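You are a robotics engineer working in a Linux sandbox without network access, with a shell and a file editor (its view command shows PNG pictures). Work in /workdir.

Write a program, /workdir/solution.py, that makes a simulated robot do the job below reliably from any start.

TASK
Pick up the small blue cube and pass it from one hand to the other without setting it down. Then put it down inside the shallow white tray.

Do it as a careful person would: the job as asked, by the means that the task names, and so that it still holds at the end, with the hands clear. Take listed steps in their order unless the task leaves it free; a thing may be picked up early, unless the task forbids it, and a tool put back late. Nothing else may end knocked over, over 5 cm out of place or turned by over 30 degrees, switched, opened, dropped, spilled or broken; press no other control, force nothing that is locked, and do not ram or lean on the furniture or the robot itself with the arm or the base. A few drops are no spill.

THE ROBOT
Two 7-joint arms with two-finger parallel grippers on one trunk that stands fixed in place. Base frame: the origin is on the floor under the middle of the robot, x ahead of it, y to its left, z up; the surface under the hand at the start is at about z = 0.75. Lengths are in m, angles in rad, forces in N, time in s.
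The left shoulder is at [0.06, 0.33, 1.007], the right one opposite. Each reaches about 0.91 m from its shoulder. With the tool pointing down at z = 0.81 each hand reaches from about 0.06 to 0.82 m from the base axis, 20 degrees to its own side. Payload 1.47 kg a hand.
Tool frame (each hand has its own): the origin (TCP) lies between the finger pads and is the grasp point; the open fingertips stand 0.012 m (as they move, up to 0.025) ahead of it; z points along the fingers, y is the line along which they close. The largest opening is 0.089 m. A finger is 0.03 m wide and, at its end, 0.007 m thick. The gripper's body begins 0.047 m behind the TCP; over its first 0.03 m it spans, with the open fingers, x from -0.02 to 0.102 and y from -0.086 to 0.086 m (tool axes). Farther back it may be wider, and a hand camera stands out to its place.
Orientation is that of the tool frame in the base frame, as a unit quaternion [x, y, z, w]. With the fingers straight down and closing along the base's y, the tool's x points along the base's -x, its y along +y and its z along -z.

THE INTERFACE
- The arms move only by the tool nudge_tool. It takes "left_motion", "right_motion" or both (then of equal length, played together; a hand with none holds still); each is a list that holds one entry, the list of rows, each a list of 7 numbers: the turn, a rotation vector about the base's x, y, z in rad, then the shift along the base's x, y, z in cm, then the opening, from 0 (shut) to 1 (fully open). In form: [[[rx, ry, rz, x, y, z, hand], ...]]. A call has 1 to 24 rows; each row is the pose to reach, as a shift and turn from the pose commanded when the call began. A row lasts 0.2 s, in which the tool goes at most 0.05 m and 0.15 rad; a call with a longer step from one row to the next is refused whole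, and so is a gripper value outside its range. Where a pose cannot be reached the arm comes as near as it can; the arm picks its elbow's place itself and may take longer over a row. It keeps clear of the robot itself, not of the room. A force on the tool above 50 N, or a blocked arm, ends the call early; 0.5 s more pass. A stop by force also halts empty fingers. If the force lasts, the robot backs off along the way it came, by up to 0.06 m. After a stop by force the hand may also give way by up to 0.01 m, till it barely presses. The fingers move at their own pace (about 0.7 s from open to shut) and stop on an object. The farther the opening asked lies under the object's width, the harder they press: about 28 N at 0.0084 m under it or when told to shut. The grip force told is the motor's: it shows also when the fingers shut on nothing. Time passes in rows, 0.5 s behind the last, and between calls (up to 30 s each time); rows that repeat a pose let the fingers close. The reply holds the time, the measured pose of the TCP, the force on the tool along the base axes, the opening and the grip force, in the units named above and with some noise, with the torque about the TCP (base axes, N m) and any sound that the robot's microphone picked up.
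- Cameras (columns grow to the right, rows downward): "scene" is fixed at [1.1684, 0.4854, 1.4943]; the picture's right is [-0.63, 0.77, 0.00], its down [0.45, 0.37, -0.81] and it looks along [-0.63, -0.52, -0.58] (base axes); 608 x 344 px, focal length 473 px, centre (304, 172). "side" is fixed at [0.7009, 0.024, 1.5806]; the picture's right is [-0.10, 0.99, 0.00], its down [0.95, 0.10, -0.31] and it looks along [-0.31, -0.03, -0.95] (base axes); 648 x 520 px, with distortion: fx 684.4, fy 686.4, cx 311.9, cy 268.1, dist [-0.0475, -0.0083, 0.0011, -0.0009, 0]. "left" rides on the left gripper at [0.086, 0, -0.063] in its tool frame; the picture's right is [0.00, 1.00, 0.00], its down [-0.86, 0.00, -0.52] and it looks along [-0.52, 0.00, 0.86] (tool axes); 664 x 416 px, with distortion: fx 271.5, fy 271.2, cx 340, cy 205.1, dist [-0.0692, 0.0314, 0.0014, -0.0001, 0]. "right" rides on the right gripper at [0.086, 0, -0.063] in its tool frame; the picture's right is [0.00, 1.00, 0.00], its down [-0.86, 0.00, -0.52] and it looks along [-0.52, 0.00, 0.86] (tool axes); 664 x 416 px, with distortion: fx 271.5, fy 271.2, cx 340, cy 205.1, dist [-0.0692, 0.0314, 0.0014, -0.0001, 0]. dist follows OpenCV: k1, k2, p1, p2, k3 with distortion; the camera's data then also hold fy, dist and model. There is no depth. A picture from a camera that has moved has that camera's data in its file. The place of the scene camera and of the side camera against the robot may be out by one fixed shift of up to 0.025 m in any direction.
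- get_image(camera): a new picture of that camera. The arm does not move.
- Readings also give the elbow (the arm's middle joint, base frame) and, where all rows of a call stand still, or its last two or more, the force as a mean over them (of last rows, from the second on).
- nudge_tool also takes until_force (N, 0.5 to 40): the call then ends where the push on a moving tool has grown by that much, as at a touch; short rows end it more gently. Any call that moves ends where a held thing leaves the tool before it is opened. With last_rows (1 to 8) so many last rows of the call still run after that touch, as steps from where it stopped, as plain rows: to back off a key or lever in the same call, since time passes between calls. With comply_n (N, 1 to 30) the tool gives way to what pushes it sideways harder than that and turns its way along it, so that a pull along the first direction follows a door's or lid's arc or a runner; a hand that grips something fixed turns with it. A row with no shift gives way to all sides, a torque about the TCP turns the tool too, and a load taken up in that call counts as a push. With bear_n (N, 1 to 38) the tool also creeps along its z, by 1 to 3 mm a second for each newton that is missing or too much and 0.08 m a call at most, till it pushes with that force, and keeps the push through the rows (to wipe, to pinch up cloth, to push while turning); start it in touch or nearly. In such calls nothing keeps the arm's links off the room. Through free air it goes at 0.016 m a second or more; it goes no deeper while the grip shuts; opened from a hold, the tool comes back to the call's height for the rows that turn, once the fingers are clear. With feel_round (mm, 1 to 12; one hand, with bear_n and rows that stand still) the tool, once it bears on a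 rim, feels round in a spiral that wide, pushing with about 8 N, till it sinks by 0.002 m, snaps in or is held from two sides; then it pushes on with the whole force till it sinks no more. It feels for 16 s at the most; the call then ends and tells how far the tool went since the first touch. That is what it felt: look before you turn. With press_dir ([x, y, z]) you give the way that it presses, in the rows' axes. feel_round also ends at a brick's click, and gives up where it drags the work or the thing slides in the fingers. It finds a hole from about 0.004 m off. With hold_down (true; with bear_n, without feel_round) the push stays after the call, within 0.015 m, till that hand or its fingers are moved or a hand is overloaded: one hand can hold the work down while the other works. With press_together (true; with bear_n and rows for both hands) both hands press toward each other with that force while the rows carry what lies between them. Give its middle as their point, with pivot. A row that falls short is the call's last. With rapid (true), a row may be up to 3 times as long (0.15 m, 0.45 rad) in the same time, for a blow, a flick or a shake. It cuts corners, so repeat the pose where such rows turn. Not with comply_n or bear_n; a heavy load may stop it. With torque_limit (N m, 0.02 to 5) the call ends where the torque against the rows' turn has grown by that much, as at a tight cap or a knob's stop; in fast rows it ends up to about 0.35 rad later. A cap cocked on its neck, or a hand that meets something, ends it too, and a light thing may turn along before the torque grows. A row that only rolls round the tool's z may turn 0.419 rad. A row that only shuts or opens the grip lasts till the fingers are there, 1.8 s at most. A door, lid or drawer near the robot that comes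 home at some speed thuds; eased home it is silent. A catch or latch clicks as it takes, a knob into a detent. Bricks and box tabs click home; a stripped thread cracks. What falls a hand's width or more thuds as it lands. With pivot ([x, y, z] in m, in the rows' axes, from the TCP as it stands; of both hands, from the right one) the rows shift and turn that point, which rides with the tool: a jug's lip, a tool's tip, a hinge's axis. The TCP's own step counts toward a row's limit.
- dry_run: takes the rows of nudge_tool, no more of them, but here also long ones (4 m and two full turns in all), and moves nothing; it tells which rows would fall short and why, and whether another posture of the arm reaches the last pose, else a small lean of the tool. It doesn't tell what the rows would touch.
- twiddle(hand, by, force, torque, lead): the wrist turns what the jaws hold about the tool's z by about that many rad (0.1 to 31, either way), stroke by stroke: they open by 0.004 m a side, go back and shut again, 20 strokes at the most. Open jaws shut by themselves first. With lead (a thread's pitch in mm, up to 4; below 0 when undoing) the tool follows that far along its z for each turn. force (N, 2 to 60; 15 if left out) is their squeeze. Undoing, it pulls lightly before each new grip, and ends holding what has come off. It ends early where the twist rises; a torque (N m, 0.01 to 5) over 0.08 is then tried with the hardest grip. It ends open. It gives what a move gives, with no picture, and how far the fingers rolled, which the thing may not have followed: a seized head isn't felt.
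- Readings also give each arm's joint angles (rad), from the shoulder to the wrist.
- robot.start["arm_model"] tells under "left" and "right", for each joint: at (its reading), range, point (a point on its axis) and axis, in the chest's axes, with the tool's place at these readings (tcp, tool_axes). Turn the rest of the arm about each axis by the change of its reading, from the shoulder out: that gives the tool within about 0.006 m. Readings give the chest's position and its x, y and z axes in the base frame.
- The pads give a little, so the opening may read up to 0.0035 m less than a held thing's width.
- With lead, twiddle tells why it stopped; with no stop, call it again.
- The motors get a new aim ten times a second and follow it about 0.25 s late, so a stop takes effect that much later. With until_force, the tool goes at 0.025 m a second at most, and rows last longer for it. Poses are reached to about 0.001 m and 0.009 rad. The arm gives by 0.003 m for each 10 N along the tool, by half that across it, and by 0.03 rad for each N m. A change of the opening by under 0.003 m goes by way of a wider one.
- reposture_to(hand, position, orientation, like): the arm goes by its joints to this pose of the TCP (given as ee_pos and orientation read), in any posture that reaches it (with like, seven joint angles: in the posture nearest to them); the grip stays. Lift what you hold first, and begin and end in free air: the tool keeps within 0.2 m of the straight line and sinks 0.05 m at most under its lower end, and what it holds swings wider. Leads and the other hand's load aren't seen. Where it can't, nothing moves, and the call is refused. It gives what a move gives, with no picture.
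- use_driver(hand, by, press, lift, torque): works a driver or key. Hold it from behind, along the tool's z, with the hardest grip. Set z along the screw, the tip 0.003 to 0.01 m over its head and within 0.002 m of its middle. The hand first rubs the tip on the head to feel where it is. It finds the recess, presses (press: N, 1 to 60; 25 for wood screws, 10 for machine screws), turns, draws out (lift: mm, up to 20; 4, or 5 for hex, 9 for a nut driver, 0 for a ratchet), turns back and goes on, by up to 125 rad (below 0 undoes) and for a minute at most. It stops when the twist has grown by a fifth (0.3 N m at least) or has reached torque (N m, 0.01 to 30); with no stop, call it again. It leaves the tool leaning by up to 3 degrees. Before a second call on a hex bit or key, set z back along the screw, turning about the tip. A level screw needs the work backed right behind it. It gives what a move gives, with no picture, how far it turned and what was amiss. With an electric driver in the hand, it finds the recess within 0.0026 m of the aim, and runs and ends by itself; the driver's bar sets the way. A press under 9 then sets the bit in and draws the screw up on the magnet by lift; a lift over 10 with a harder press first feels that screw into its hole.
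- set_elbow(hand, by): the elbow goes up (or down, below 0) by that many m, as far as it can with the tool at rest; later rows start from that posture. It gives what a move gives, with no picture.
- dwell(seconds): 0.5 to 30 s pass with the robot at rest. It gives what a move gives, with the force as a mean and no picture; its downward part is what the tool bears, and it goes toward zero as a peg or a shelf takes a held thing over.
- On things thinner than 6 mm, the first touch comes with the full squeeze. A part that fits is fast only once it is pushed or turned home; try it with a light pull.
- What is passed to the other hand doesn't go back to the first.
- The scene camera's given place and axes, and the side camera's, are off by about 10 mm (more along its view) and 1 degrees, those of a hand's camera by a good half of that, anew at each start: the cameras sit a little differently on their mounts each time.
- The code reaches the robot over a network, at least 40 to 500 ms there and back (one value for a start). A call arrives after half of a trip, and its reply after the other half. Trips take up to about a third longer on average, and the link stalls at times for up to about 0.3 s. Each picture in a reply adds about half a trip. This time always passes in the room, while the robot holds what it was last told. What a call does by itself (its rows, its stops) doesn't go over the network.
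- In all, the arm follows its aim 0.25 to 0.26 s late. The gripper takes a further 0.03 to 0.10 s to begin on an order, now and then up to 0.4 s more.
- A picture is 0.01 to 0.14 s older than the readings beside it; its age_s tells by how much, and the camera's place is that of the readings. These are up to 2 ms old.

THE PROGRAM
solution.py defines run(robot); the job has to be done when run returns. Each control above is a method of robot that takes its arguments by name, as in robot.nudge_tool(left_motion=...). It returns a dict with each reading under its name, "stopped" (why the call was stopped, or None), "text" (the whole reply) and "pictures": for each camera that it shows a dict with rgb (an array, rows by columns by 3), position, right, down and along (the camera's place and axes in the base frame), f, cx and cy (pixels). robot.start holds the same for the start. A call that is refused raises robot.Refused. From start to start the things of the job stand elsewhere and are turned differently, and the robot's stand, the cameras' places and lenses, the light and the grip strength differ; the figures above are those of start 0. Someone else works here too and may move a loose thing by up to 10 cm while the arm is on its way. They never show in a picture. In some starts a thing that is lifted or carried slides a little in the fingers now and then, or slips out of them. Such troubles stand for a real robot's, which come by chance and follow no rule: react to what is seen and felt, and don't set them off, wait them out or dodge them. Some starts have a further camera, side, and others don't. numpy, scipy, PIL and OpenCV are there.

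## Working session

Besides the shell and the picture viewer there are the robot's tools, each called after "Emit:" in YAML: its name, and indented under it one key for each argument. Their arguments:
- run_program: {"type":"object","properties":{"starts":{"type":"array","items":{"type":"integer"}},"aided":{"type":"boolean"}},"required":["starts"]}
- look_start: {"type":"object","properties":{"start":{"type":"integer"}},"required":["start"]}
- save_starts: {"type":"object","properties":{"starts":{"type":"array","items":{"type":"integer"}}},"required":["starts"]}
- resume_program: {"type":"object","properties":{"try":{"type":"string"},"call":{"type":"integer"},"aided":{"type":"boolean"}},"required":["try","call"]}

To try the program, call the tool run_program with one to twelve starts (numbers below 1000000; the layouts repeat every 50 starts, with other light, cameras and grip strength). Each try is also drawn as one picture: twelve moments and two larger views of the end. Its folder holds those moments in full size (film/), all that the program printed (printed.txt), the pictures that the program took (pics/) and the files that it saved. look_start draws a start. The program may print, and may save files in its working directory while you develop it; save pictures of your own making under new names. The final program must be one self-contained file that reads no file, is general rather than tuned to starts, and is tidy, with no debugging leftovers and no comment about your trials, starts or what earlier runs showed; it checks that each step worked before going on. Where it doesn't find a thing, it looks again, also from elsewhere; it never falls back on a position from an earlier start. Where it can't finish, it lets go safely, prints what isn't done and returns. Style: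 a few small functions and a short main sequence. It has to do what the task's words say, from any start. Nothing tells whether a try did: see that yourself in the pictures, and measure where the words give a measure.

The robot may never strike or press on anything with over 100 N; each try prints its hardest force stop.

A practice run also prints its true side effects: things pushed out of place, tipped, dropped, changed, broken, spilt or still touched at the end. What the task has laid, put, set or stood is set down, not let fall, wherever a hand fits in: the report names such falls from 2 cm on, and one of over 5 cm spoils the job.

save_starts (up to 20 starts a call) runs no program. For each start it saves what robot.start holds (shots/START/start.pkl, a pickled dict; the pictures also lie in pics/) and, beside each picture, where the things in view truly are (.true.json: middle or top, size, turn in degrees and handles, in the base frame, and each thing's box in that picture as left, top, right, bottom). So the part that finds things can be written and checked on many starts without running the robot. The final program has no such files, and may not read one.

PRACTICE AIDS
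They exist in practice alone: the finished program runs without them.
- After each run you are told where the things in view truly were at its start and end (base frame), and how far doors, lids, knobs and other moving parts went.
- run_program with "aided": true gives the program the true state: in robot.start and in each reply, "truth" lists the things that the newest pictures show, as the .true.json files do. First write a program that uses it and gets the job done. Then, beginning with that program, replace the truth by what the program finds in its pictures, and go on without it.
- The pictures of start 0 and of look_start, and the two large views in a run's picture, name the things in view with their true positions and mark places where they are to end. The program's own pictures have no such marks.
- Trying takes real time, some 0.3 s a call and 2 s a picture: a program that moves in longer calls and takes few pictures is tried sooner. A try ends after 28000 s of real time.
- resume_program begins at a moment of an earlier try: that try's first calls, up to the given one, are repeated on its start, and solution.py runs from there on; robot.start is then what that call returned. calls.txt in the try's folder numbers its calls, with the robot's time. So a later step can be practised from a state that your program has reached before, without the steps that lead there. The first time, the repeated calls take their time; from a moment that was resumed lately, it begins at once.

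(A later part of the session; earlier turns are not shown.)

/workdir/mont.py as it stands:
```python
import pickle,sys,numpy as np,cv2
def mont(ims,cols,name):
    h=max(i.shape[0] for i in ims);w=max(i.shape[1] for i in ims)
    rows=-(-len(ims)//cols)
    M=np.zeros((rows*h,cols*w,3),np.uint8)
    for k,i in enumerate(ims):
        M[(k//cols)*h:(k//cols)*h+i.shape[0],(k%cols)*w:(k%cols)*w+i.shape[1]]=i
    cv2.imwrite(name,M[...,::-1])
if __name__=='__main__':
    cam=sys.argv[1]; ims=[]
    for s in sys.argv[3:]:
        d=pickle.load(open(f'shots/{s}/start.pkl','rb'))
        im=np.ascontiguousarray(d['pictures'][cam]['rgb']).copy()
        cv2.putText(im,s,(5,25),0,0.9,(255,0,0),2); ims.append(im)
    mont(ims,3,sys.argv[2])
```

```bash
cd /workdir && cat solution.py
```

```text
"""Pick up the blue cube, pass it to the other hand and set it down in the white tray.

Poses are 4 x 4 matrices in the base frame. Like the tool's, a thing's z axis points down.
"""
import itertools
from collections import namedtuple

import cv2
import numpy as np
from scipy.ndimage import binary_fill_holes, map_coordinates
from scipy.optimize import minimize
from scipy.spatial.transform import Rotation

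TABLE_Z = 0.75
FLOOR_Z = TABLE_Z + 0.002      # top of a mat or of the tray's floor
SHOULDER = np.array([0.06, 0.33])
REACH = 0.93
HOME = (0.54, 0.33, 0.94)      # of the left hand; the right one's places are mirrored
HOME_JOINTS = [0.0, 0.0, 0.0, 2.3, 0.0, 0.6, 0.0]
LOOKOUTS = ((0.64, 0.12, 0.98), (0.46, 0.10, 0.98), (0.60, 0.40, 0.98))
WAYPOINT = (0.56, 0.16, 0.92)  # passing here upright keeps the giver's elbow up
MEETING = (0.50, 0.02, 0.92)   # where the cube changes hands
PICK_OFFSET = 0.014            # TCP this far short of the cube's middle: leaning fingers clear the table
RIM_OFFSET = 0.023             # the same, to clear the tray's rim
TAKE_OFFSET = 0.008            # the same for the taker: upright fingers clear the tray's floor
HOVER = 0.165                  # from this far back the held cube does not hide the tray
TRIES = 6


class Failed(Exception):
    """A step did not work."""


# ---------------------------------------------------------------- geometry

def pose(position=(0, 0, 0), turn=(0, 0, 0)):
    matrix = np.eye(4)
    matrix[:3, :3] = Rotation.from_rotvec(turn).as_matrix()
    matrix[:3, 3] = position
    return matrix


def upright(x, y, z, heading=0):
    """The pose with z down and x (a tool's camera side) along the heading."""
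    return pose((x, y, z), (0, 0, heading)) @ pose(turn=(np.pi, 0, 0))


def leaned(frame, degrees):
    """Turned about the closing axis, with z going towards the camera side."""
    return frame @ pose(turn=(0, np.radians(degrees), 0))


def backed_off(frame, distance):
    return frame @ pose((0, 0, -distance))


def raised(frame, height):
    return pose((0, 0, height)) @ frame


def apply(frame, points):
    return points @ frame[:3, :3].T + frame[:3, 3]


def difference(start, goal):
    """The turn and the shift, in base axes, that lead from one pose to another."""
    return Rotation.from_matrix(goal[:3, :3] @ start[:3, :3].T).as_rotvec(), goal[:3, 3] - start[:3, 3]


def is_near(a, b, distance, angle):
    turn, shift = difference(a, b)
    return np.linalg.norm(shift) < distance and np.linalg.norm(turn) < angle


def quarter_turns(frame, direction):
    """The frame's four quarter turns about its z, first the one whose x is most along the direction."""
    turns = [frame @ pose(turn=(0, 0, k * np.pi / 2)) for k in range(4)]
    return sorted(turns, key=lambda turned: -turned[:2, 0] @ direction[:2])


# ---------------------------------------------------------------- vision

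def ramp(value, zero, one):
    return np.clip((value - zero) / (one - zero), 0, 1)


def cube_blue(rgb):
    """0 to 1 for each pixel: the cube's blue is paler and less green than that of the mats."""
    r, g, b = rgb.transpose(2, 0, 1)
    pale, hue = r / (b + 1), (b - g) / np.maximum(b - r, 1)
    return ramp(hue + 0.8 * pale, 0.33, 0.5) * ramp(pale, 0.7, 0.5) * ramp(hue, 0.6, 0.48) * ramp(b - r, 5, 20)


def colourless(rgb):
    balanced = rgb * [1.06, 1, 0.94]   # daylight is a little blue
    return ramp(np.ptp(balanced, axis=2) / (balanced.max(2) + 20), 0.38, 0.2)


def white(rgb):
    """What a white rim encloses counts as white too: shaded walls, or the cube."""
    field = colourless(rgb) * ramp(rgb.max(2), 50, 100)
    return np.maximum(field, binary_fill_holes(field > 0.8))


Thing = namedtuple("Thing", "name size colour rest_z least_score")
CUBE = Thing("cube", (0.04, 0.04, 0.04), cube_blue, FLOOR_Z + 0.02, 0.55)
TRAY = Thing("tray", (0.11, 0.15, 0.02), white, TABLE_Z + 0.01, 0.7)
UNIT_BOX = np.array(list(itertools.product((-0.5, 0.5), repeat=3)))
FINGERTIP = np.array([(side * x, y, z) for side in (-1, 1) for y in (0.0452, 0.0525)
                      for x, z in ((0.012, 0.012), (0.015, 0.009), (0.015, -0.02))])


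class View:
    """A picture without distortion, and its camera."""

    def __init__(self, picture, shift=0):
        self.position = np.add(picture["position"], shift)
        lens = np.array([[picture["f"], 0, picture["cx"]],
                         [0, picture.get("fy", picture["f"]), picture["cy"]], [0, 0, 1]])
        self.matrix = lens @ [picture["right"], picture["down"], picture["along"]]
        self.rgb = cv2.undistort(np.float32(picture["rgb"]), lens, np.float64(picture.get("dist", [0] * 5)))

    def outline(self, corners):
        p = (corners - self.position) @ self.matrix.T
        return cv2.convexHull(np.float32(p[:, :2] / np.maximum(p[:, 2:], 1e-3)))[:, 0]

    def point(self, pixel, z):
        ray = np.linalg.solve(self.matrix, [*pixel, 1])
        return self.position + ray * (z - self.position[2]) / min(ray[2], -1e-3)


def contrast(field, outline, gap):
    """How much higher the field is just inside the outline than just outside (1 at best)."""
    edges = np.roll(outline, -1, 0) - outline
    lengths = np.linalg.norm(edges, axis=1)
    inward = edges[:, ::-1] * [-1, 1] / lengths[:, None]
    points = outline + np.linspace(0.05, 0.95, 10)[:, None, None] * edges
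    offsets = np.array([1, 0.5, -0.5, -1])[:, None, None, None] * gap * inward
    values = map_coordinates(field, (points + offsets).T[::-1], order=1, mode="nearest")
    return (values @ [0.5, 0.5, -0.5, -0.5]).mean(1) @ lengths / lengths.sum()


def fit(field, outlines, guesses, steps, gap):
    """The score and the values at which outlines(*values) match the field best."""
    def misfit(values, gap):
        return -np.mean([contrast(field, outline, gap) for outline in outlines(*values)])

    def improve(values, gap, scale):
        simplex = values + np.vstack([np.zeros(len(steps)), scale * np.diag(steps)])
        return minimize(misfit, simplex[0], (gap,), "Nelder-Mead",
                        options=dict(initial_simplex=simplex, xatol=1e-2, fatol=1e-3))

    rough = min((improve(guess, gap, 1) for guess in guesses), key=lambda result: result.fun)
    fine = improve(rough.x, max(1.5, gap / 3), 0.3).x
    return -misfit(fine, max(2.5, gap / 2)), fine


def fit_thing(view, field, thing, guess, turns):
    """The score and the pose of the thing, shifted and turned in the plane of a guessed pose."""
    def placed(x, y, turn):
        return guess @ pose((x, y, 0), (0, 0, turn))

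    def outlines(*values):
        return [view.outline(apply(placed(*values), UNIT_BOX * thing.size))]

    gap = min(16, 0.2 * np.sqrt(cv2.contourArea(outlines(0, 0, 0)[0])))
    score, values = fit(field, outlines, [(0, 0, turn) for turn in turns], (0.008, 0.008, 0.25), gap)
    return score, placed(*values)


def detect(view, thing):
    """The pose of the thing, resting anywhere in reach, or None."""
    field = thing.colour(view.rgb)
    mask = cv2.morphologyEx(np.uint8(cv2.GaussianBlur(field, (0, 0), 1) > 0.55), cv2.MORPH_OPEN, np.ones((5, 5)))
    _, _, stats, middles = cv2.connectedComponentsWithStats(mask)
    best_score, best = thing.least_score, None
    for area, middle in zip(stats[1:, cv2.CC_STAT_AREA], middles[1:]):
        position = view.point(middle, thing.rest_z)
        expected = cv2.contourArea(view.outline(position + UNIT_BOX * thing.size))
        if 0.3 * expected < area < 2.5 * expected and np.linalg.norm(abs(position[:2]) - SHOULDER) < REACH:
            score, found = fit_thing(view, field, thing, upright(*position), np.arange(6) * np.pi / 6)
            if score > best_score:
                best_score, best = score, found
    return best


def track(view, thing, expected):
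    """The pose of the thing close to an expected pose, where it may be partly hidden."""
    score, found = fit_thing(view, thing.colour(view.rgb), thing, expected, (0, -0.4, 0.4))
    if score < 0.35:
        raise Failed(f"the {thing.name} is not where it was expected")
    return found


def is_inside(frame, tray, margin):
    """Whether the frame's origin is at least the margin inside the tray's outer edge."""
    return np.all(abs(apply(np.linalg.inv(tray), frame[:3, 3])[:2]) < np.array(TRAY.size[:2]) / 2 - margin)


# ---------------------------------------------------------------- one hand

class Hand:
    def __init__(self, robot, name, readings):
        self.robot, self.name, self.readings = robot, name, readings
        self.mirror = np.array([1, 1 if name == "left" else -1, 1])
        self.home = leaned(upright(*HOME * self.mirror), 15)
        self.opening = 1.0
        self.camera_shift = np.zeros(3)   # the camera's mounting error, in tool axes
        self.grasp = np.eye(4)            # the tool's pose in the frame of the held cube

    @property
    def pose(self):
        turn = Rotation.from_quat(self.readings[self.name + "_orientation"]).as_rotvec()
        return pose(self.readings[self.name + "_ee_pos"], turn)

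    @property
    def holding(self):
        return self.opening == 0 and 0.035 < self.readings[self.name + "_width"] < 0.045

    def motion(self, steps):
        rows = [[*map(float, turn), *map(float, 100 * shift), self.opening] for turn, shift in steps]
        return {self.name + "_motion": [rows]}

    def can_reach(self, *goals):
        reply = self.robot.dry_run(**self.motion([difference(self.pose, goal) for goal in goals]))
        return "fall short" not in reply["text"]

    def travel(self, goal, step=0.03, **guard):
        """Go straight towards the goal; returns why the hand was stopped, or None."""
        for _ in range(4):
            turn, shift = difference(self.pose, goal)
            count = int(max(np.linalg.norm(shift) / step, np.linalg.norm(turn) / 0.12)) + 1
            steps = [(turn * k / count, shift * k / count) for k in range(1, min(count, 24) + 1)]
            self.readings.update(self.robot.nudge_tool(**self.motion(steps), **guard))
            if self.readings["stopped"] or count <= 24:
                break
        return self.readings["stopped"]

    def move(self, goal, gently=False):
        """Go to the goal; gently, a light touch ends the move."""
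        stopped = self.travel(goal, 0.005, until_force=6) if gently else self.travel(goal)
        if stopped:
            raise Failed(f"the {self.name} hand was stopped: {stopped}")
        if not is_near(self.pose, goal, 0.008, 0.05):
            raise Failed(f"the {self.name} hand did not reach its goal")

    def set_opening(self, opening):
        self.opening = opening
        self.readings.update(self.robot.nudge_tool(**self.motion([(np.zeros(3), np.zeros(3))])))

    def check_hold(self):
        if not self.holding:
            raise Failed(f"the cube is not in the {self.name} hand")

    def take(self, cube):
        """Shut the fingers on the cube, which stands at the given pose."""
        self.set_opening(0.0)
        self.check_hold()
        self.grasp = np.linalg.inv(cube) @ self.pose
        self.grasp[1, 3] = 0   # the pads centre the cube

    def measure_slide(self):
        """See where between the pads the cube is by now."""
        self.check_hold()
        cube = self.pose @ np.linalg.inv(self.grasp)
        cube[:3, 3] = track(self.view(), CUBE, cube @ pose(turn=(np.pi / 2, 0, 0)))[:3, 3]
        self.grasp = np.linalg.inv(cube) @ self.pose

    def view(self, camera=None):
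        """A new picture of the hand's own camera, or of the fixed camera named."""
        picture = self.robot.get_image(camera=camera or self.name)["pictures"][camera or self.name]
        return View(picture, 0 if camera else self.pose[:3, :3] @ self.camera_shift)

    def calibrate(self):
        """Find the camera's mounting error from where it shows the open fingertips."""
        view, tool = self.view(), self.pose

        def outlines(*shift):
            return [view.outline(apply(tool, FINGERTIP * [1, side, 1] - shift)) for side in (-1, 1)]

        guesses = 0.005 * np.array([(0, 0, 0), (1, 0, 0), (-1, 0, 0), (0, 1, 0), (0, -1, 0)])
        score, shift = fit(colourless(view.rgb), outlines, guesses, (0.005,) * 3, 16)
        if score > 0.3:
            self.camera_shift = shift

    def reset_posture(self):
        """Go home by the joints: elbow up, camera on the far side, wrist in the middle of its range."""
        try:
            self.readings.update(self.robot.reposture_to(
                hand=self.name, position=self.home[:3, 3].tolist(),
                orientation=Rotation.from_matrix(self.home[:3, :3]).as_quat().tolist(), like=HOME_JOINTS))
        except self.robot.Refused:
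            self.travel(self.home)

    def withdraw(self):
        """Back away and go home, with the fingers open unless they hold the cube."""
        if self.opening == 0 and not self.holding:
            self.set_opening(1.0)
        if not is_near(self.pose, self.home, 0.02, 0.1):
            if self.can_reach(backed_off(self.pose, 0.09)):
                self.travel(backed_off(self.pose, 0.08), 0.02)
            self.travel(self.home)
        if self.opening < 1 and not self.holding:
            self.set_opening(1.0)


# ---------------------------------------------------------------- the steps

def search(hand, thing):
    """Look with the hand's camera and the fixed ones, from here and then from other places."""
    cameras = [None] + [name for name in ("side", "scene") if name in hand.robot.start["pictures"]]
    for lookout in (None, *LOOKOUTS):
        if lookout:
            hand.move(leaned(upright(*lookout * hand.mirror), 30))
        for camera in cameras:
            found = detect(hand.view(camera), thing)
            if found is not None:
                return found
    raise Failed(f"the {thing.name} was not found")


def plan(hand, target, grasp, leans):
    """The quarter turn of the target and the first lean at which the hand reaches it, with some to spare."""
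    outward = (target[:3, 3] - [*SHOULDER, 0] * hand.mirror) * [1, 1, 0]
    outward /= np.linalg.norm(outward)
    choices = [turned for turned in quarter_turns(target, outward) if turned[:3, 0] @ outward > 0.5]
    for lean, turned in itertools.product(leans, choices):
        beyond = pose(0.015 * outward) @ leaned(turned, lean) @ grasp
        if hand.can_reach(backed_off(beyond, HOVER), beyond):
            return turned, lean
    raise Failed(f"the {hand.name} hand does not reach {target[:2, 3].round(2)}")


def pick_up(hand, tray):
    """Hover over the cube till it is seen where it was expected, then take it by its upper part."""
    cube = search(hand, CUBE)
    for _ in range(TRIES):
        by_tray = is_inside(cube, tray, -0.05)
        grasp = pose((0, 0, -RIM_OFFSET if by_tray else -PICK_OFFSET))
        planned, lean = plan(hand, cube, grasp, (0, 15, 30) if by_tray else (30, 40, 15, 50))
        hand.move(backed_off(leaned(planned, lean) @ grasp, 0.08))
        cube = quarter_turns(search(hand, CUBE), planned[:3, 0])[0]
        if is_near(cube, planned, 0.01, 0.15):
            break
    else:
        raise Failed("the cube does not stay in one place")
    hand.move(leaned(cube, lean) @ grasp, gently=True)
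    seen = track(hand.view(), CUBE, cube)
    if not is_near(seen, cube, 0.008, 0.2):
        raise Failed("the cube has moved")
    hand.take(seen)
    hand.move(raised(backed_off(hand.pose, 0.04), 0.05))
    hand.check_hold()


def offer(giver):
    """Hold the cube out sideways; returns its pose, with x pointing from its free end to the giver."""
    side = giver.mirror[1]
    lean = np.arctan2(giver.grasp[0, 2], giver.grasp[2, 2])   # the two hands share it
    sideways = pose(MEETING * giver.mirror, (0, 0, -side * lean / 2)) @ pose(turn=(-side * np.pi / 2, 0, 0))
    giver.move(upright(*WAYPOINT * giver.mirror))
    giver.move(sideways @ upright(0, 0, 0) @ giver.grasp)
    giver.check_hold()
    return upright(*(giver.pose @ np.linalg.inv(giver.grasp))[:3, 3], side * (np.pi - lean) / 2)


def pass_cube(giver, taker, tray):
    """The hands meet face to face; the taker grips the two sides that the giver leaves free."""
    if not giver.holding:
        pick_up(giver, tray)
    cube = offer(giver)
    taker.move(backed_off(leaned(cube, 90), 0.15))
    for distance in (0.07, TAKE_OFFSET):
        taker.move(backed_off(leaned(cube, 90), distance), gently=distance < 0.05)
        cube = track(taker.view(), CUBE, cube)
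    taker.move(backed_off(leaned(cube, 90), TAKE_OFFSET), gently=True)
    giver.check_hold()
    taker.take(leaned(cube, 90))
    giver.set_opening(1.0)
    taker.check_hold()


def set_down(hand, depth):
    """Lower the cube, by the depth at most, till it touches; then let go and rise."""
    touched = hand.travel(raised(hand.pose, -depth), 0.002, until_force=3)
    hand.check_hold()
    if not touched:
        raise Failed("the cube did not touch down")
    hand.set_opening(0.7)
    hand.move(backed_off(hand.pose, 0.11))
    hand.set_opening(1.0)


def aim_at(hand, tray):
    """The tool's pose that stands the held cube in the middle of the tray."""
    spot, lean = plan(hand, raised(tray, CUBE.rest_z - TRAY.rest_z), hand.grasp, (0, 10, 20, 30))
    return leaned(spot, lean) @ hand.grasp


def put_in_tray(hand, tray):
    """Hover over the tray till it is seen where it was expected, set the cube down and look at it."""
    if not hand.holding:
        hand.withdraw()
        tray = search(hand, TRAY)
        pick_up(hand, tray)
    for _ in range(TRIES):
        hand.move(backed_off(aim_at(hand, tray), HOVER))
        hand.measure_slide()
        expected, tray = tray, search(hand, TRAY)
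        if is_inside(expected, tray, 0.025):
            break
    else:
        raise Failed("the tray does not stay in one place")
    hand.move(raised(aim_at(hand, tray), 0.035))
    if not is_inside(tray, track(hand.view(), TRAY, tray), 0.04):
        raise Failed("the tray has moved")
    set_down(hand, 0.046)
    if not is_inside(search(hand, CUBE), search(hand, TRAY), 0.028):
        raise Failed("the cube is not inside the tray")


def attempt(hands, step, *arguments):
    """Do a step; where it fails, draw the hands back and begin it again."""
    for _ in range(TRIES):
        try:
            return step(*arguments)
        except Failed as problem:
            print(f"{step.__name__}: {problem}")
            for hand in hands:
                hand.withdraw()
                hand.reset_posture()
    raise Failed(f"{step.__name__} did not work in {TRIES} tries")


def let_go(hand):
    """Set a cube that is still held down on the table under the hand's home."""
    try:
        hand.withdraw()
        if hand.holding:
            hand.move(upright(*hand.home[:2, 3], CUBE.rest_z + 0.05) @ hand.grasp, gently=True)
            set_down(hand, 0.07)
    except (Failed, hand.robot.Refused) as problem:
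        print(f"While letting go: {problem}")


def run(robot):
    readings = dict(robot.start)
    left, right = Hand(robot, "left", readings), Hand(robot, "right", readings)
    to_do = "the cube was neither passed nor put in the tray"
    try:
        for hand in (right, left):
            hand.reset_posture()
            hand.calibrate()
        tray = attempt([right], search, right, TRAY)
        right.withdraw()
        cube = attempt([left], search, left, CUBE)
        giver, taker = (left, right) if cube[1, 3] > tray[1, 3] else (right, left)
        taker.withdraw()
        attempt([taker, giver], pass_cube, giver, taker, tray)
        to_do = "the cube was passed, but not put in the tray"
        giver.withdraw()
        attempt([taker], put_in_tray, taker, tray)
        print("Done: the cube was passed and stands in the tray.")
    except (Failed, robot.Refused) as problem:
        print(f"Not done: {to_do} ({problem}).")
        for hand in (right, left):
            let_go(hand)
```

```bash
cd /workdir && for d in runs/013_start* runs/014_start*; do cmp -s $d/solution.py solution.py && echo -n "same " ; echo $d $(ls $d/film | tr '\n' ' ') "|" $(cat $d/printed.txt); done; cat runs/014_start43/calls.txt | cut -c1-200; cat mp.py
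```

```text
same runs/013_start35 00_0s.png 01_8s.png 02_8s.png 03_17s.png 04_25s.png 05_34s.png 06_34s.png 07_39s.png 08_47s.png 09_54s.png 10_54s.png 11_58s.png | Done: the cube was passed and stands in the tray.
same runs/013_start36 00_0s.png 01_8s.png 02_16s.png 03_22s.png 04_28s.png 05_35s.png 06_35s.png 07_41s.png 08_50s.png 09_56s.png 10_63s.png 11_67s.png | Done: the cube was passed and stands in the tray.
same runs/013_start37 00_0s.png 01_9s.png 02_17s.png 03_22s.png 04_29s.png 05_36s.png 06_48s.png 07_54s.png 08_60s.png 09_70s.png 10_76s.png 11_77s.png | Done: the cube was passed and stands in the tray.
same runs/013_start38 00_0s.png 01_8s.png 02_14s.png 03_14s.png 04_20s.png 05_28s.png 06_36s.png 07_41s.png 08_49s.png 09_49s.png 10_56s.png 11_60s.png | Done: the cube was passed and stands in the tray.
same runs/013_start39 00_0s.png 01_8s.png 02_13s.png 03_13s.png 04_20s.png 05_26s.png 06_34s.png 07_40s.png 08_47s.png 09_47s.png 10_55s.png 11_59s.png | Done: the cube was passed and stands in the tray.
same runs/013_start40 00_0s.png 01_8s.png 02_15s.png 03_21s.png 04_27s.png 05_34s.png 06_34s.png 07_39s.png 08_45s.png 09_53s.png 10_61s.png 11_65s.png | Done: the cube was passed and stands in the tray.
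same runs/013_start41 00_0s.png 01_8s.png 02_16s.png 03_22s.png 04_28s.png 05_35s.png 06_35s.png 07_40s.png 08_46s.png 09_53s.png 10_62s.png 11_67s.png | Done: the cube was passed and stands in the tray.
same runs/013_start42 00_0s.png 01_8s.png 02_13s.png 03_20s.png 04_26s.png 05_33s.png 06_33s.png 07_39s.png 08_47s.png 09_53s.png 10_59s.png 11_63s.png | Done: the cube was passed and stands in the tray.
same runs/014_start43 00_0s.png 01_8s.png 02_14s.png 03_20s.png 04_25s.png 05_33s.png 06_33s.png 07_39s.png 08_47s.png 09_53s.png 10_60s.png 11_64s.png | Done: the cube was passed and stands in the tray.
same runs/014_start44 00_0s.png 01_8s.png 02_8s.png 03_17s.png 04_25s.png 05_33s.png 06_33s.png 07_38s.png 08_46s.png 09_54s.png 10_54s.png 11_57s.png | Done: the cube was passed and stands in the tray.
same runs/014_start45 00_0s.png 01_8s.png 02_13s.png 03_18s.png 04_24s.png 05_31s.png 06_31s.png 07_37s.png 08_45s.png 09_51s.png 10_57s.png 11_61s.png | Done: the cube was passed and stands in the tray.
same runs/014_start46 00_0s.png 01_8s.png 02_13s.png 03_13s.png 04_18s.png 05_26s.png 06_35s.png 07_40s.png 08_47s.png 09_47s.png 10_55s.png 11_59s.png | Done: the cube was passed and stands in the tray.
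same runs/014_start47 00_0s.png 01_8s.png 02_14s.png 03_14s.png 04_20s.png 05_27s.png 06_35s.png 07_41s.png 08_48s.png 09_48s.png 10_56s.png 11_60s.png | Done: the cube was passed and stands in the tray.
same runs/014_start48 00_0s.png 01_8s.png 02_13s.png 03_13s.png 04_20s.png 05_26s.png 06_35s.png 07_40s.png 08_48s.png 09_48s.png 10_55s.png 11_60s.png | Done: the cube was passed and stands in the tray.
same runs/014_start49 00_0s.png 01_8s.png 02_17s.png 03_17s.png 04_23s.png 05_30s.png 06_36s.png 07_43s.png 08_49s.png 09_49s.png 10_55s.png 11_60s.png | Done: the cube was passed and stands in the tray.
1 3.5 s reposture_to
2 3.7 s get_image
3 8.0 s reposture_to
4 8.2 s get_image
5 9.0 s get_image
6 9.8 s get_image
7 10.0 s get_image
8 10.6 s get_image
9 10.9 s get_image
10 11.4 s dry_run
11 13.7 s nudge_tool
12 13.8 s get_image
13 14.3 s dry_run
14 15.3 s nudge_tool
15 15.4 s get_image
16 19.7 s nudge_tool
17 19.8 s get_image
18 21.8 s nudge_tool
19 23.2 s nudge_tool
20 25.4 s nudge_tool
21 28.8 s nudge_tool
22 32.5 s nudge_tool
23 33.8 s nudge_tool
24 33.9 s get_image
25 37.4 s nudge_tool
26 37.5 s get_image
27 38.6 s nudge_tool
28 40.0 s nudge_tool
29 41.3 s nudge_tool
30 41.5 s dry_run
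31 43.1 s nudge_tool
32 46.7 s nudge_tool
33 46.9 s dry_run
34 51.0 s nudge_tool
35 51.1 s get_image
36 51.5 s get_image
37 52.8 s dry_run
38 54.4 s nudge_tool
39 54.6 s get_image
40 59.5 s nudge_tool
41 60.7 s nudge_tool
42 62.2 s nudge_tool
43 63.4 s nudge_tool
44 63.6 s get_image
45 64.1 s get_image
import sys,cv2,glob,os
from mont import mont
fs=[f for a in sys.argv[2:] for f in sorted(glob.glob(a))]
ims=[]
for f in fs:
    im=cv2.imread(f)[...,::-1].copy(); cv2.putText(im,f.replace('runs/','').replace('pics/',''),(5,20),0,0.6,(255,0,0),2); ims.append(im)
mont(ims,3,sys.argv[1])
```

View /workdir/runs/014_start43/film.png

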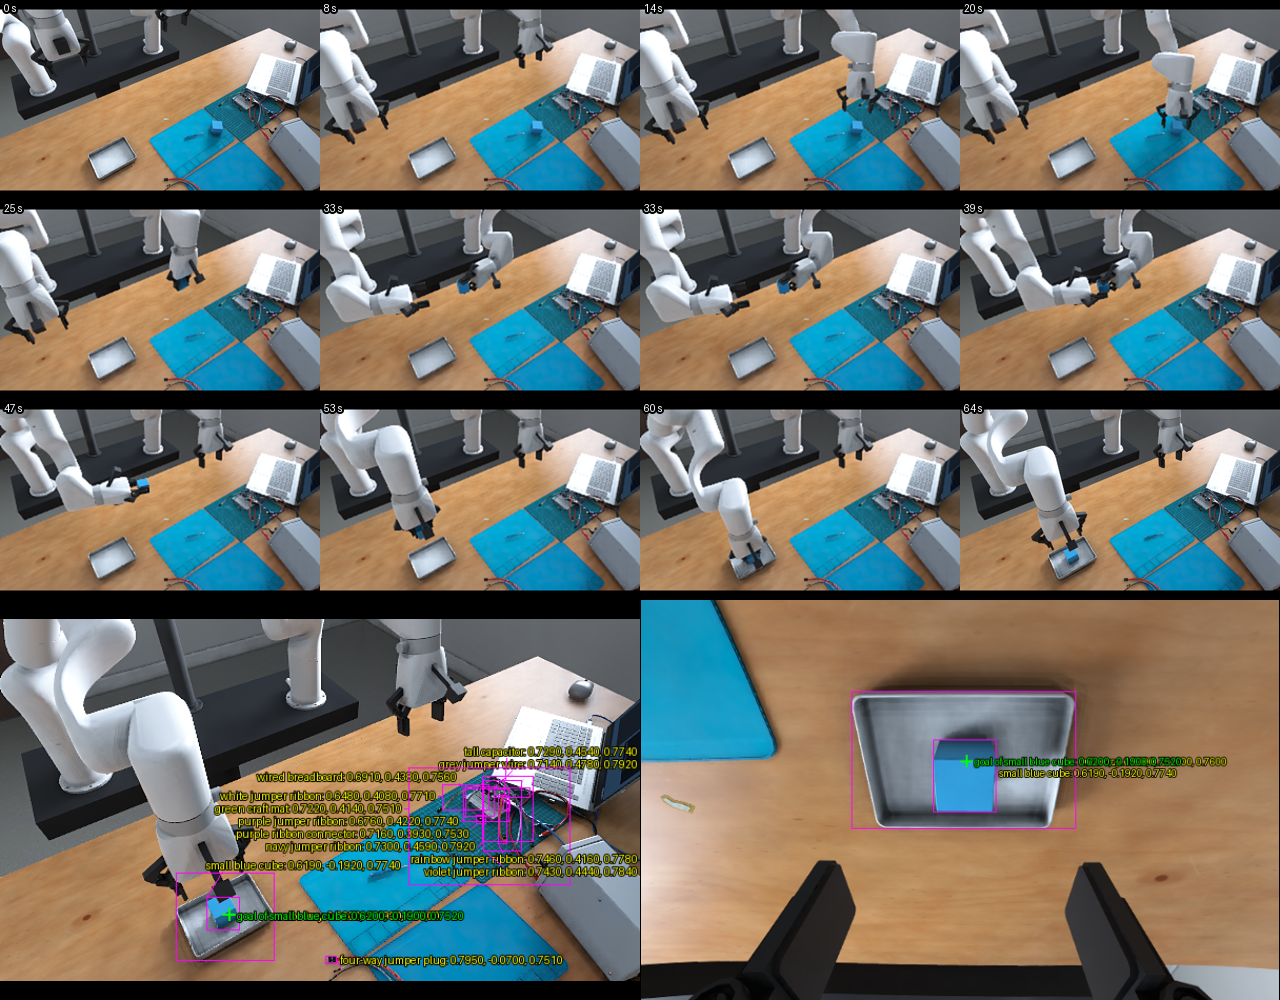

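```bash
cd /workdir && python3 - <<'E'
import glob,cv2,numpy as np
runs=sorted(glob.glob('runs/013_start*')+glob.glob('runs/014_start*'))
for part,rs in enumerate((runs[:8],runs[8:])):
    rows=[]
    for r in rs:
        fs=sorted(glob.glob(r+'/film/*.png'))
        sel=fs[5:9]+[fs[-1]]
        ims=[]
        for f in sel:
            im=cv2.resize(cv2.imread(f),(360,204))
            cv2.putText(im,r.split('start')[1]+' '+f.split('_')[-1][:-4],(5,195),0,0.6,(0,0,255),2)
            ims.append(im)
        rows.append(np.hstack(ims))
    cv2.imwrite(f'final_handover_{part}.png',np.vstack(rows))
E
```

```text
(no output)
```

View /workdir/final_handover_0.png

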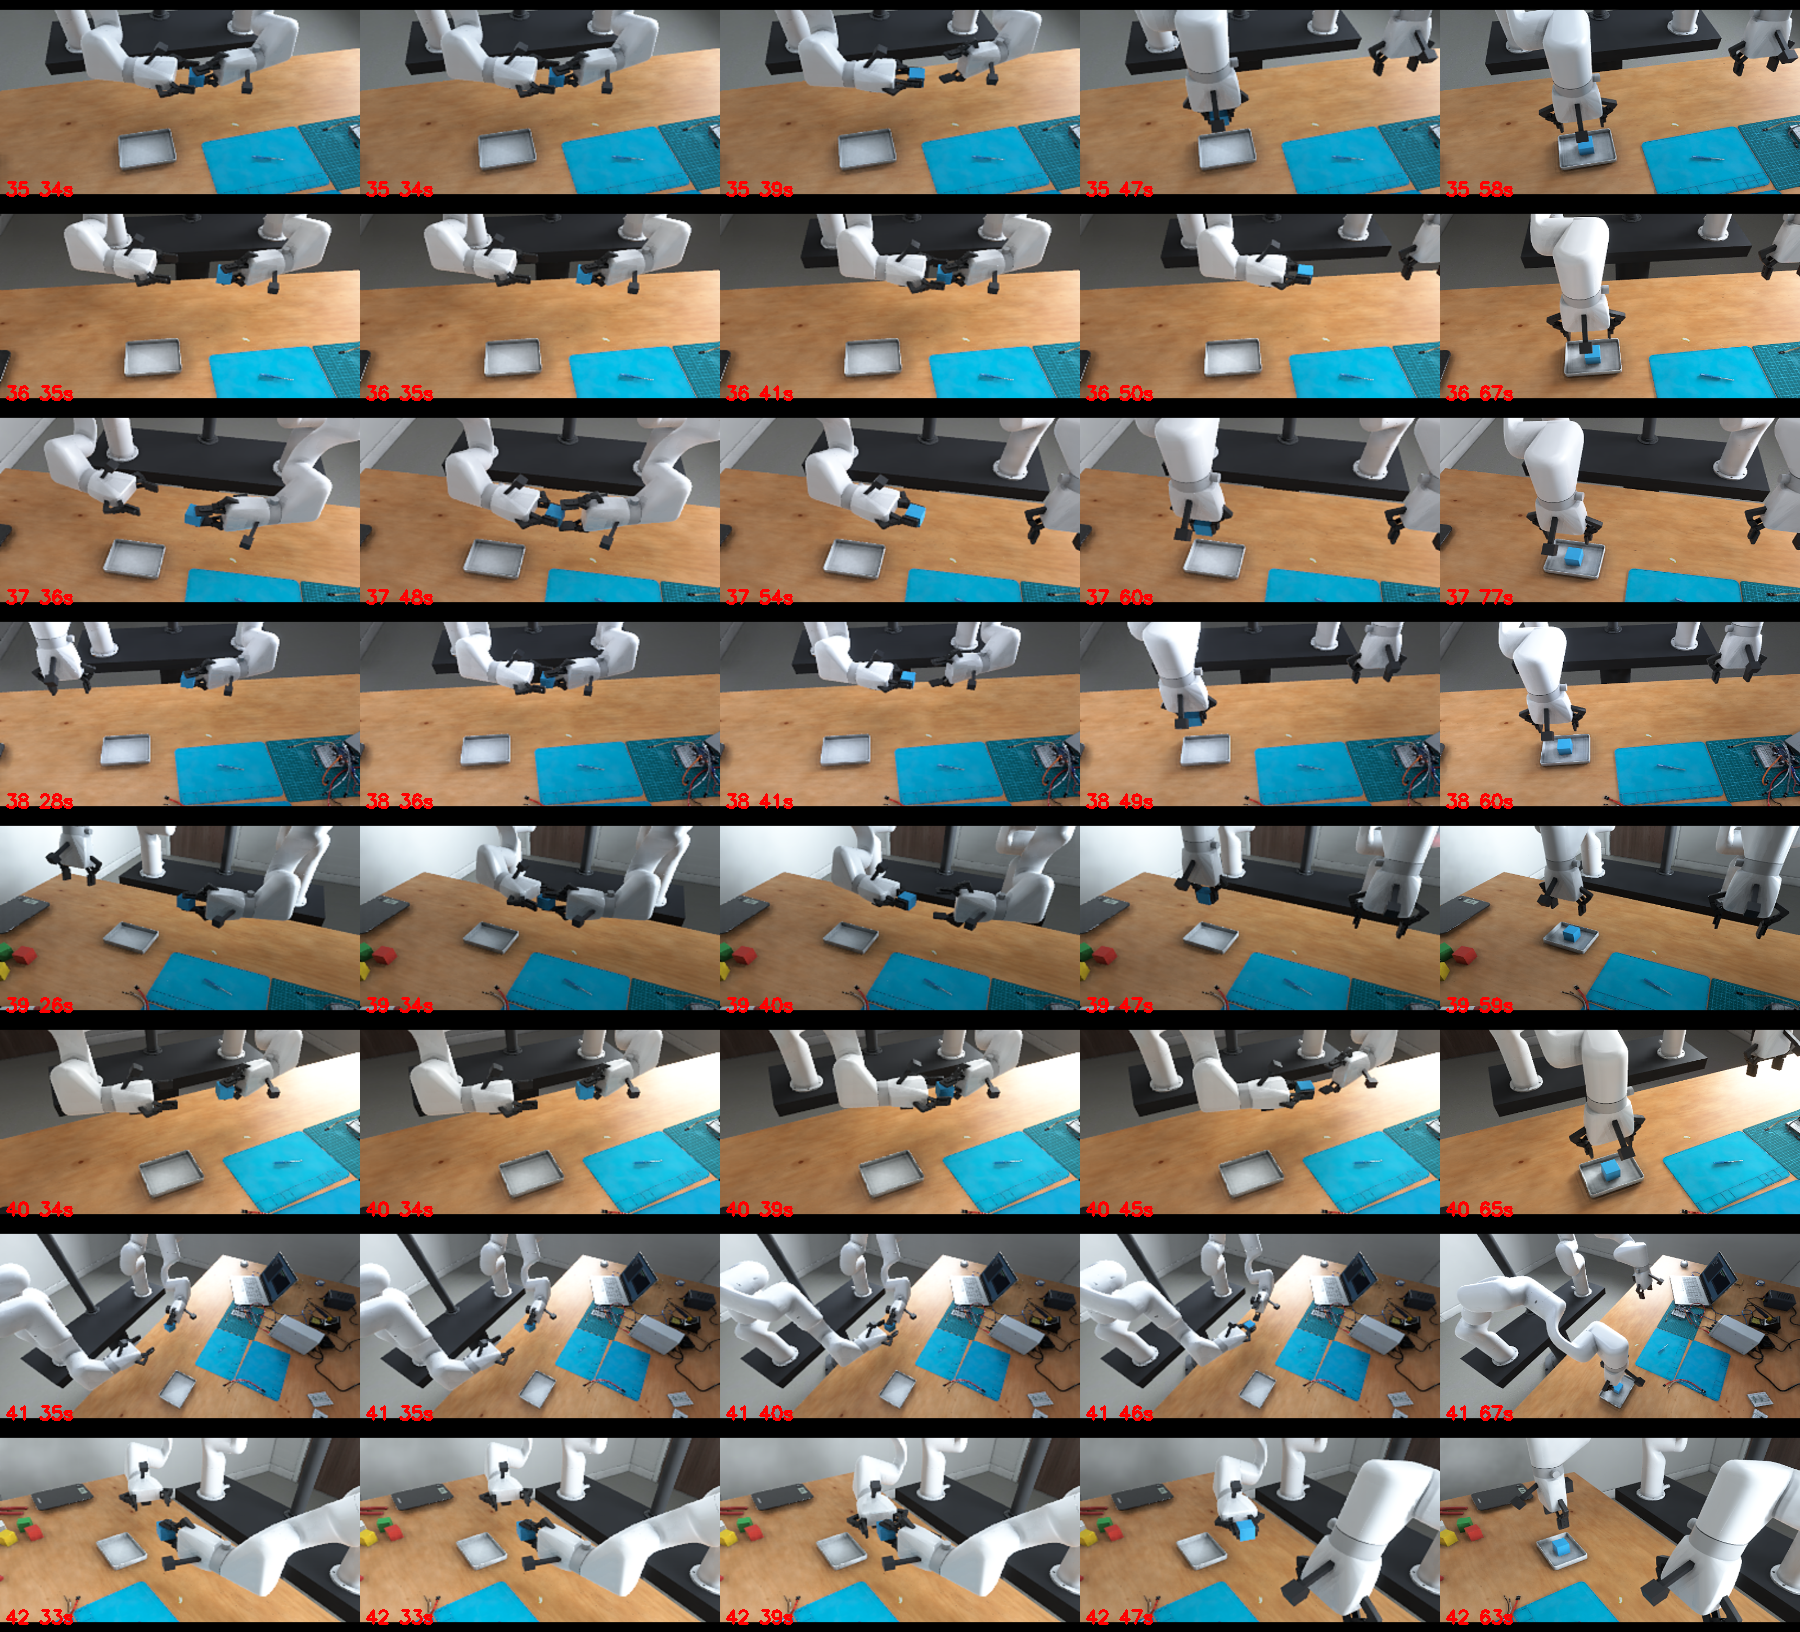

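View /workdir/final_handover_1.png

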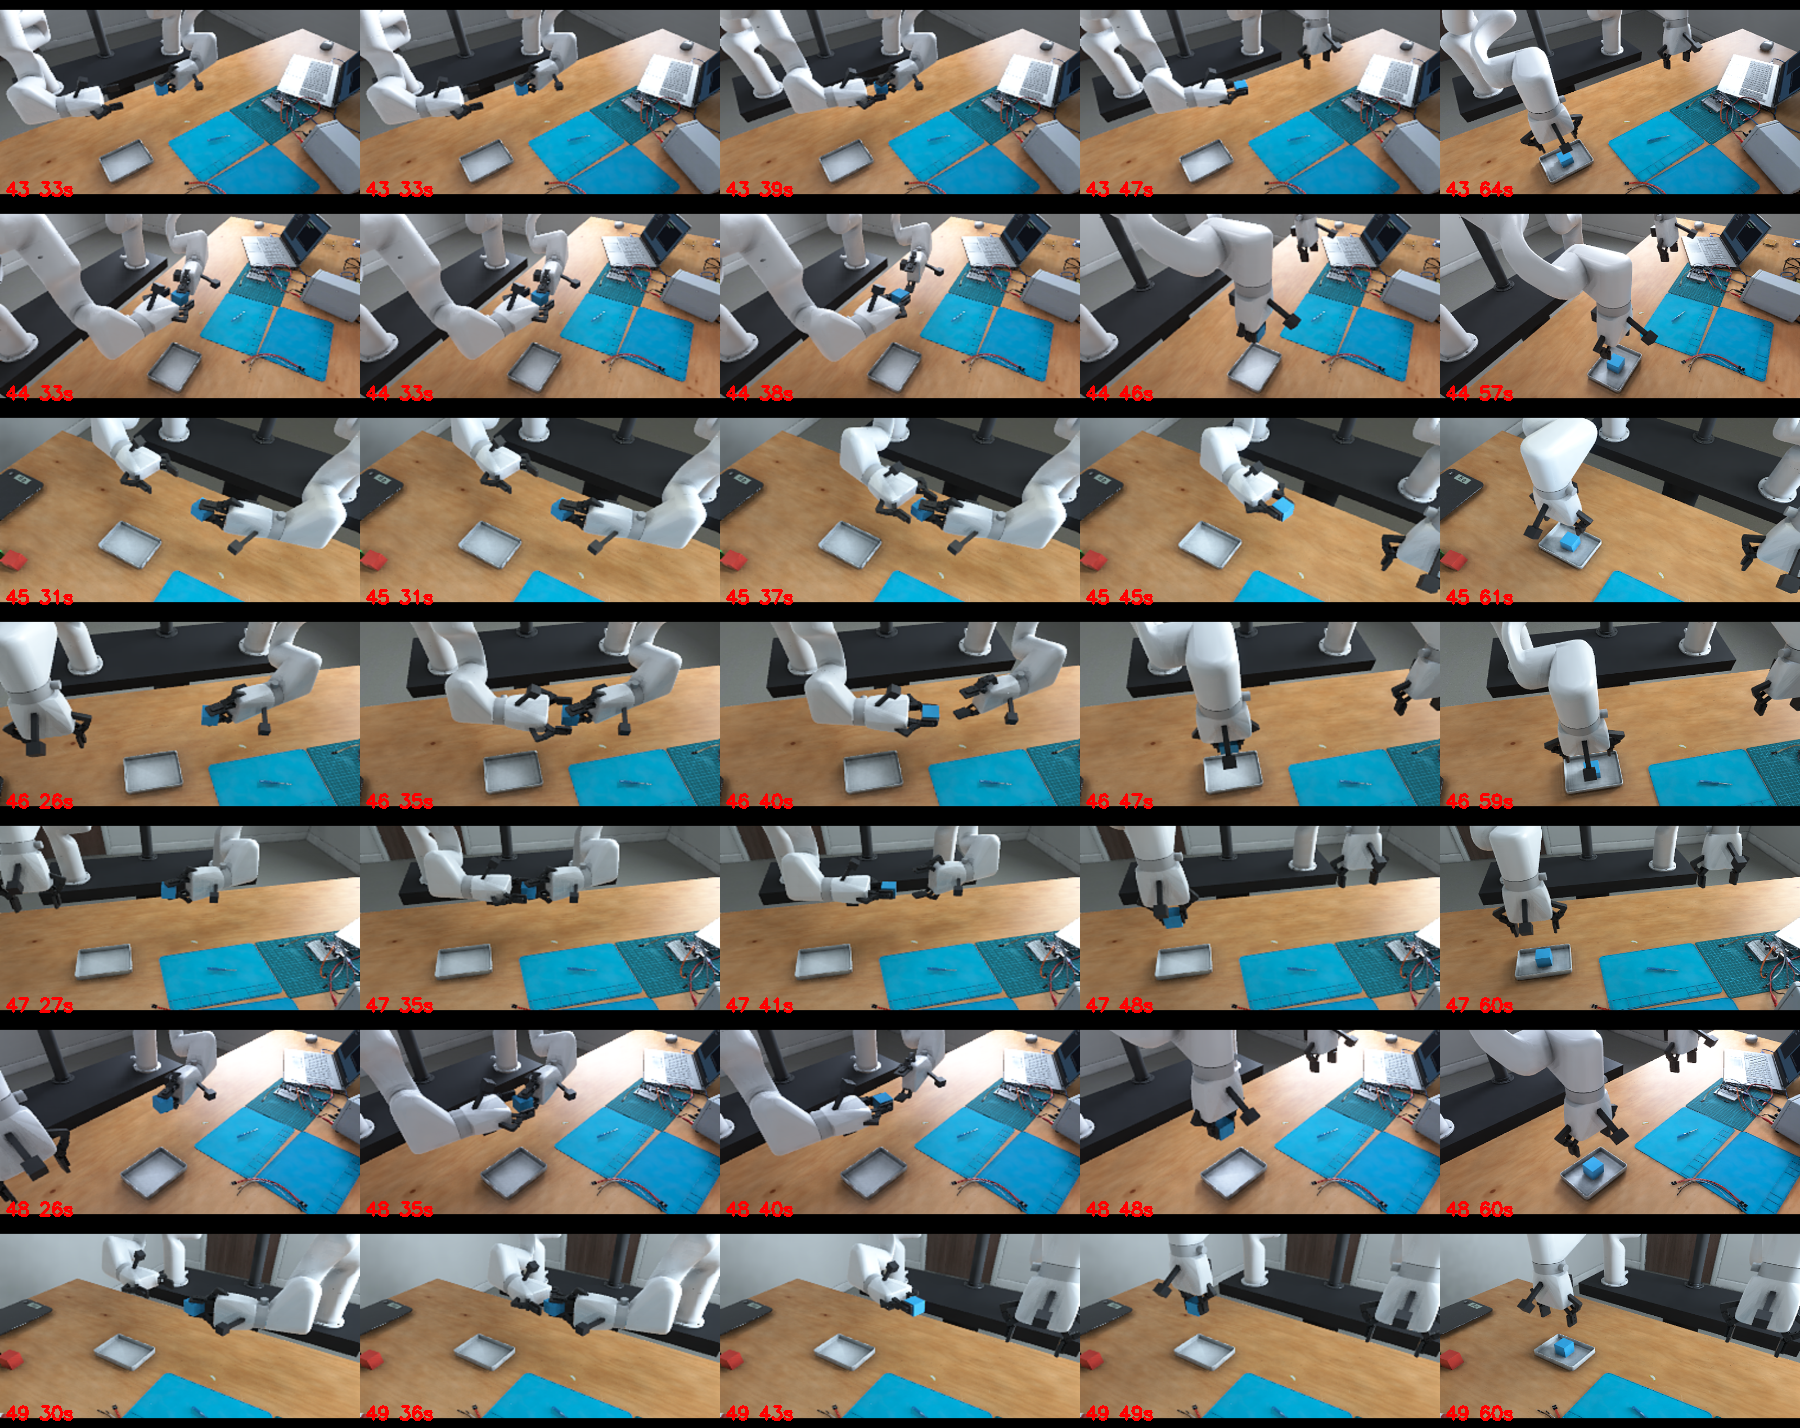

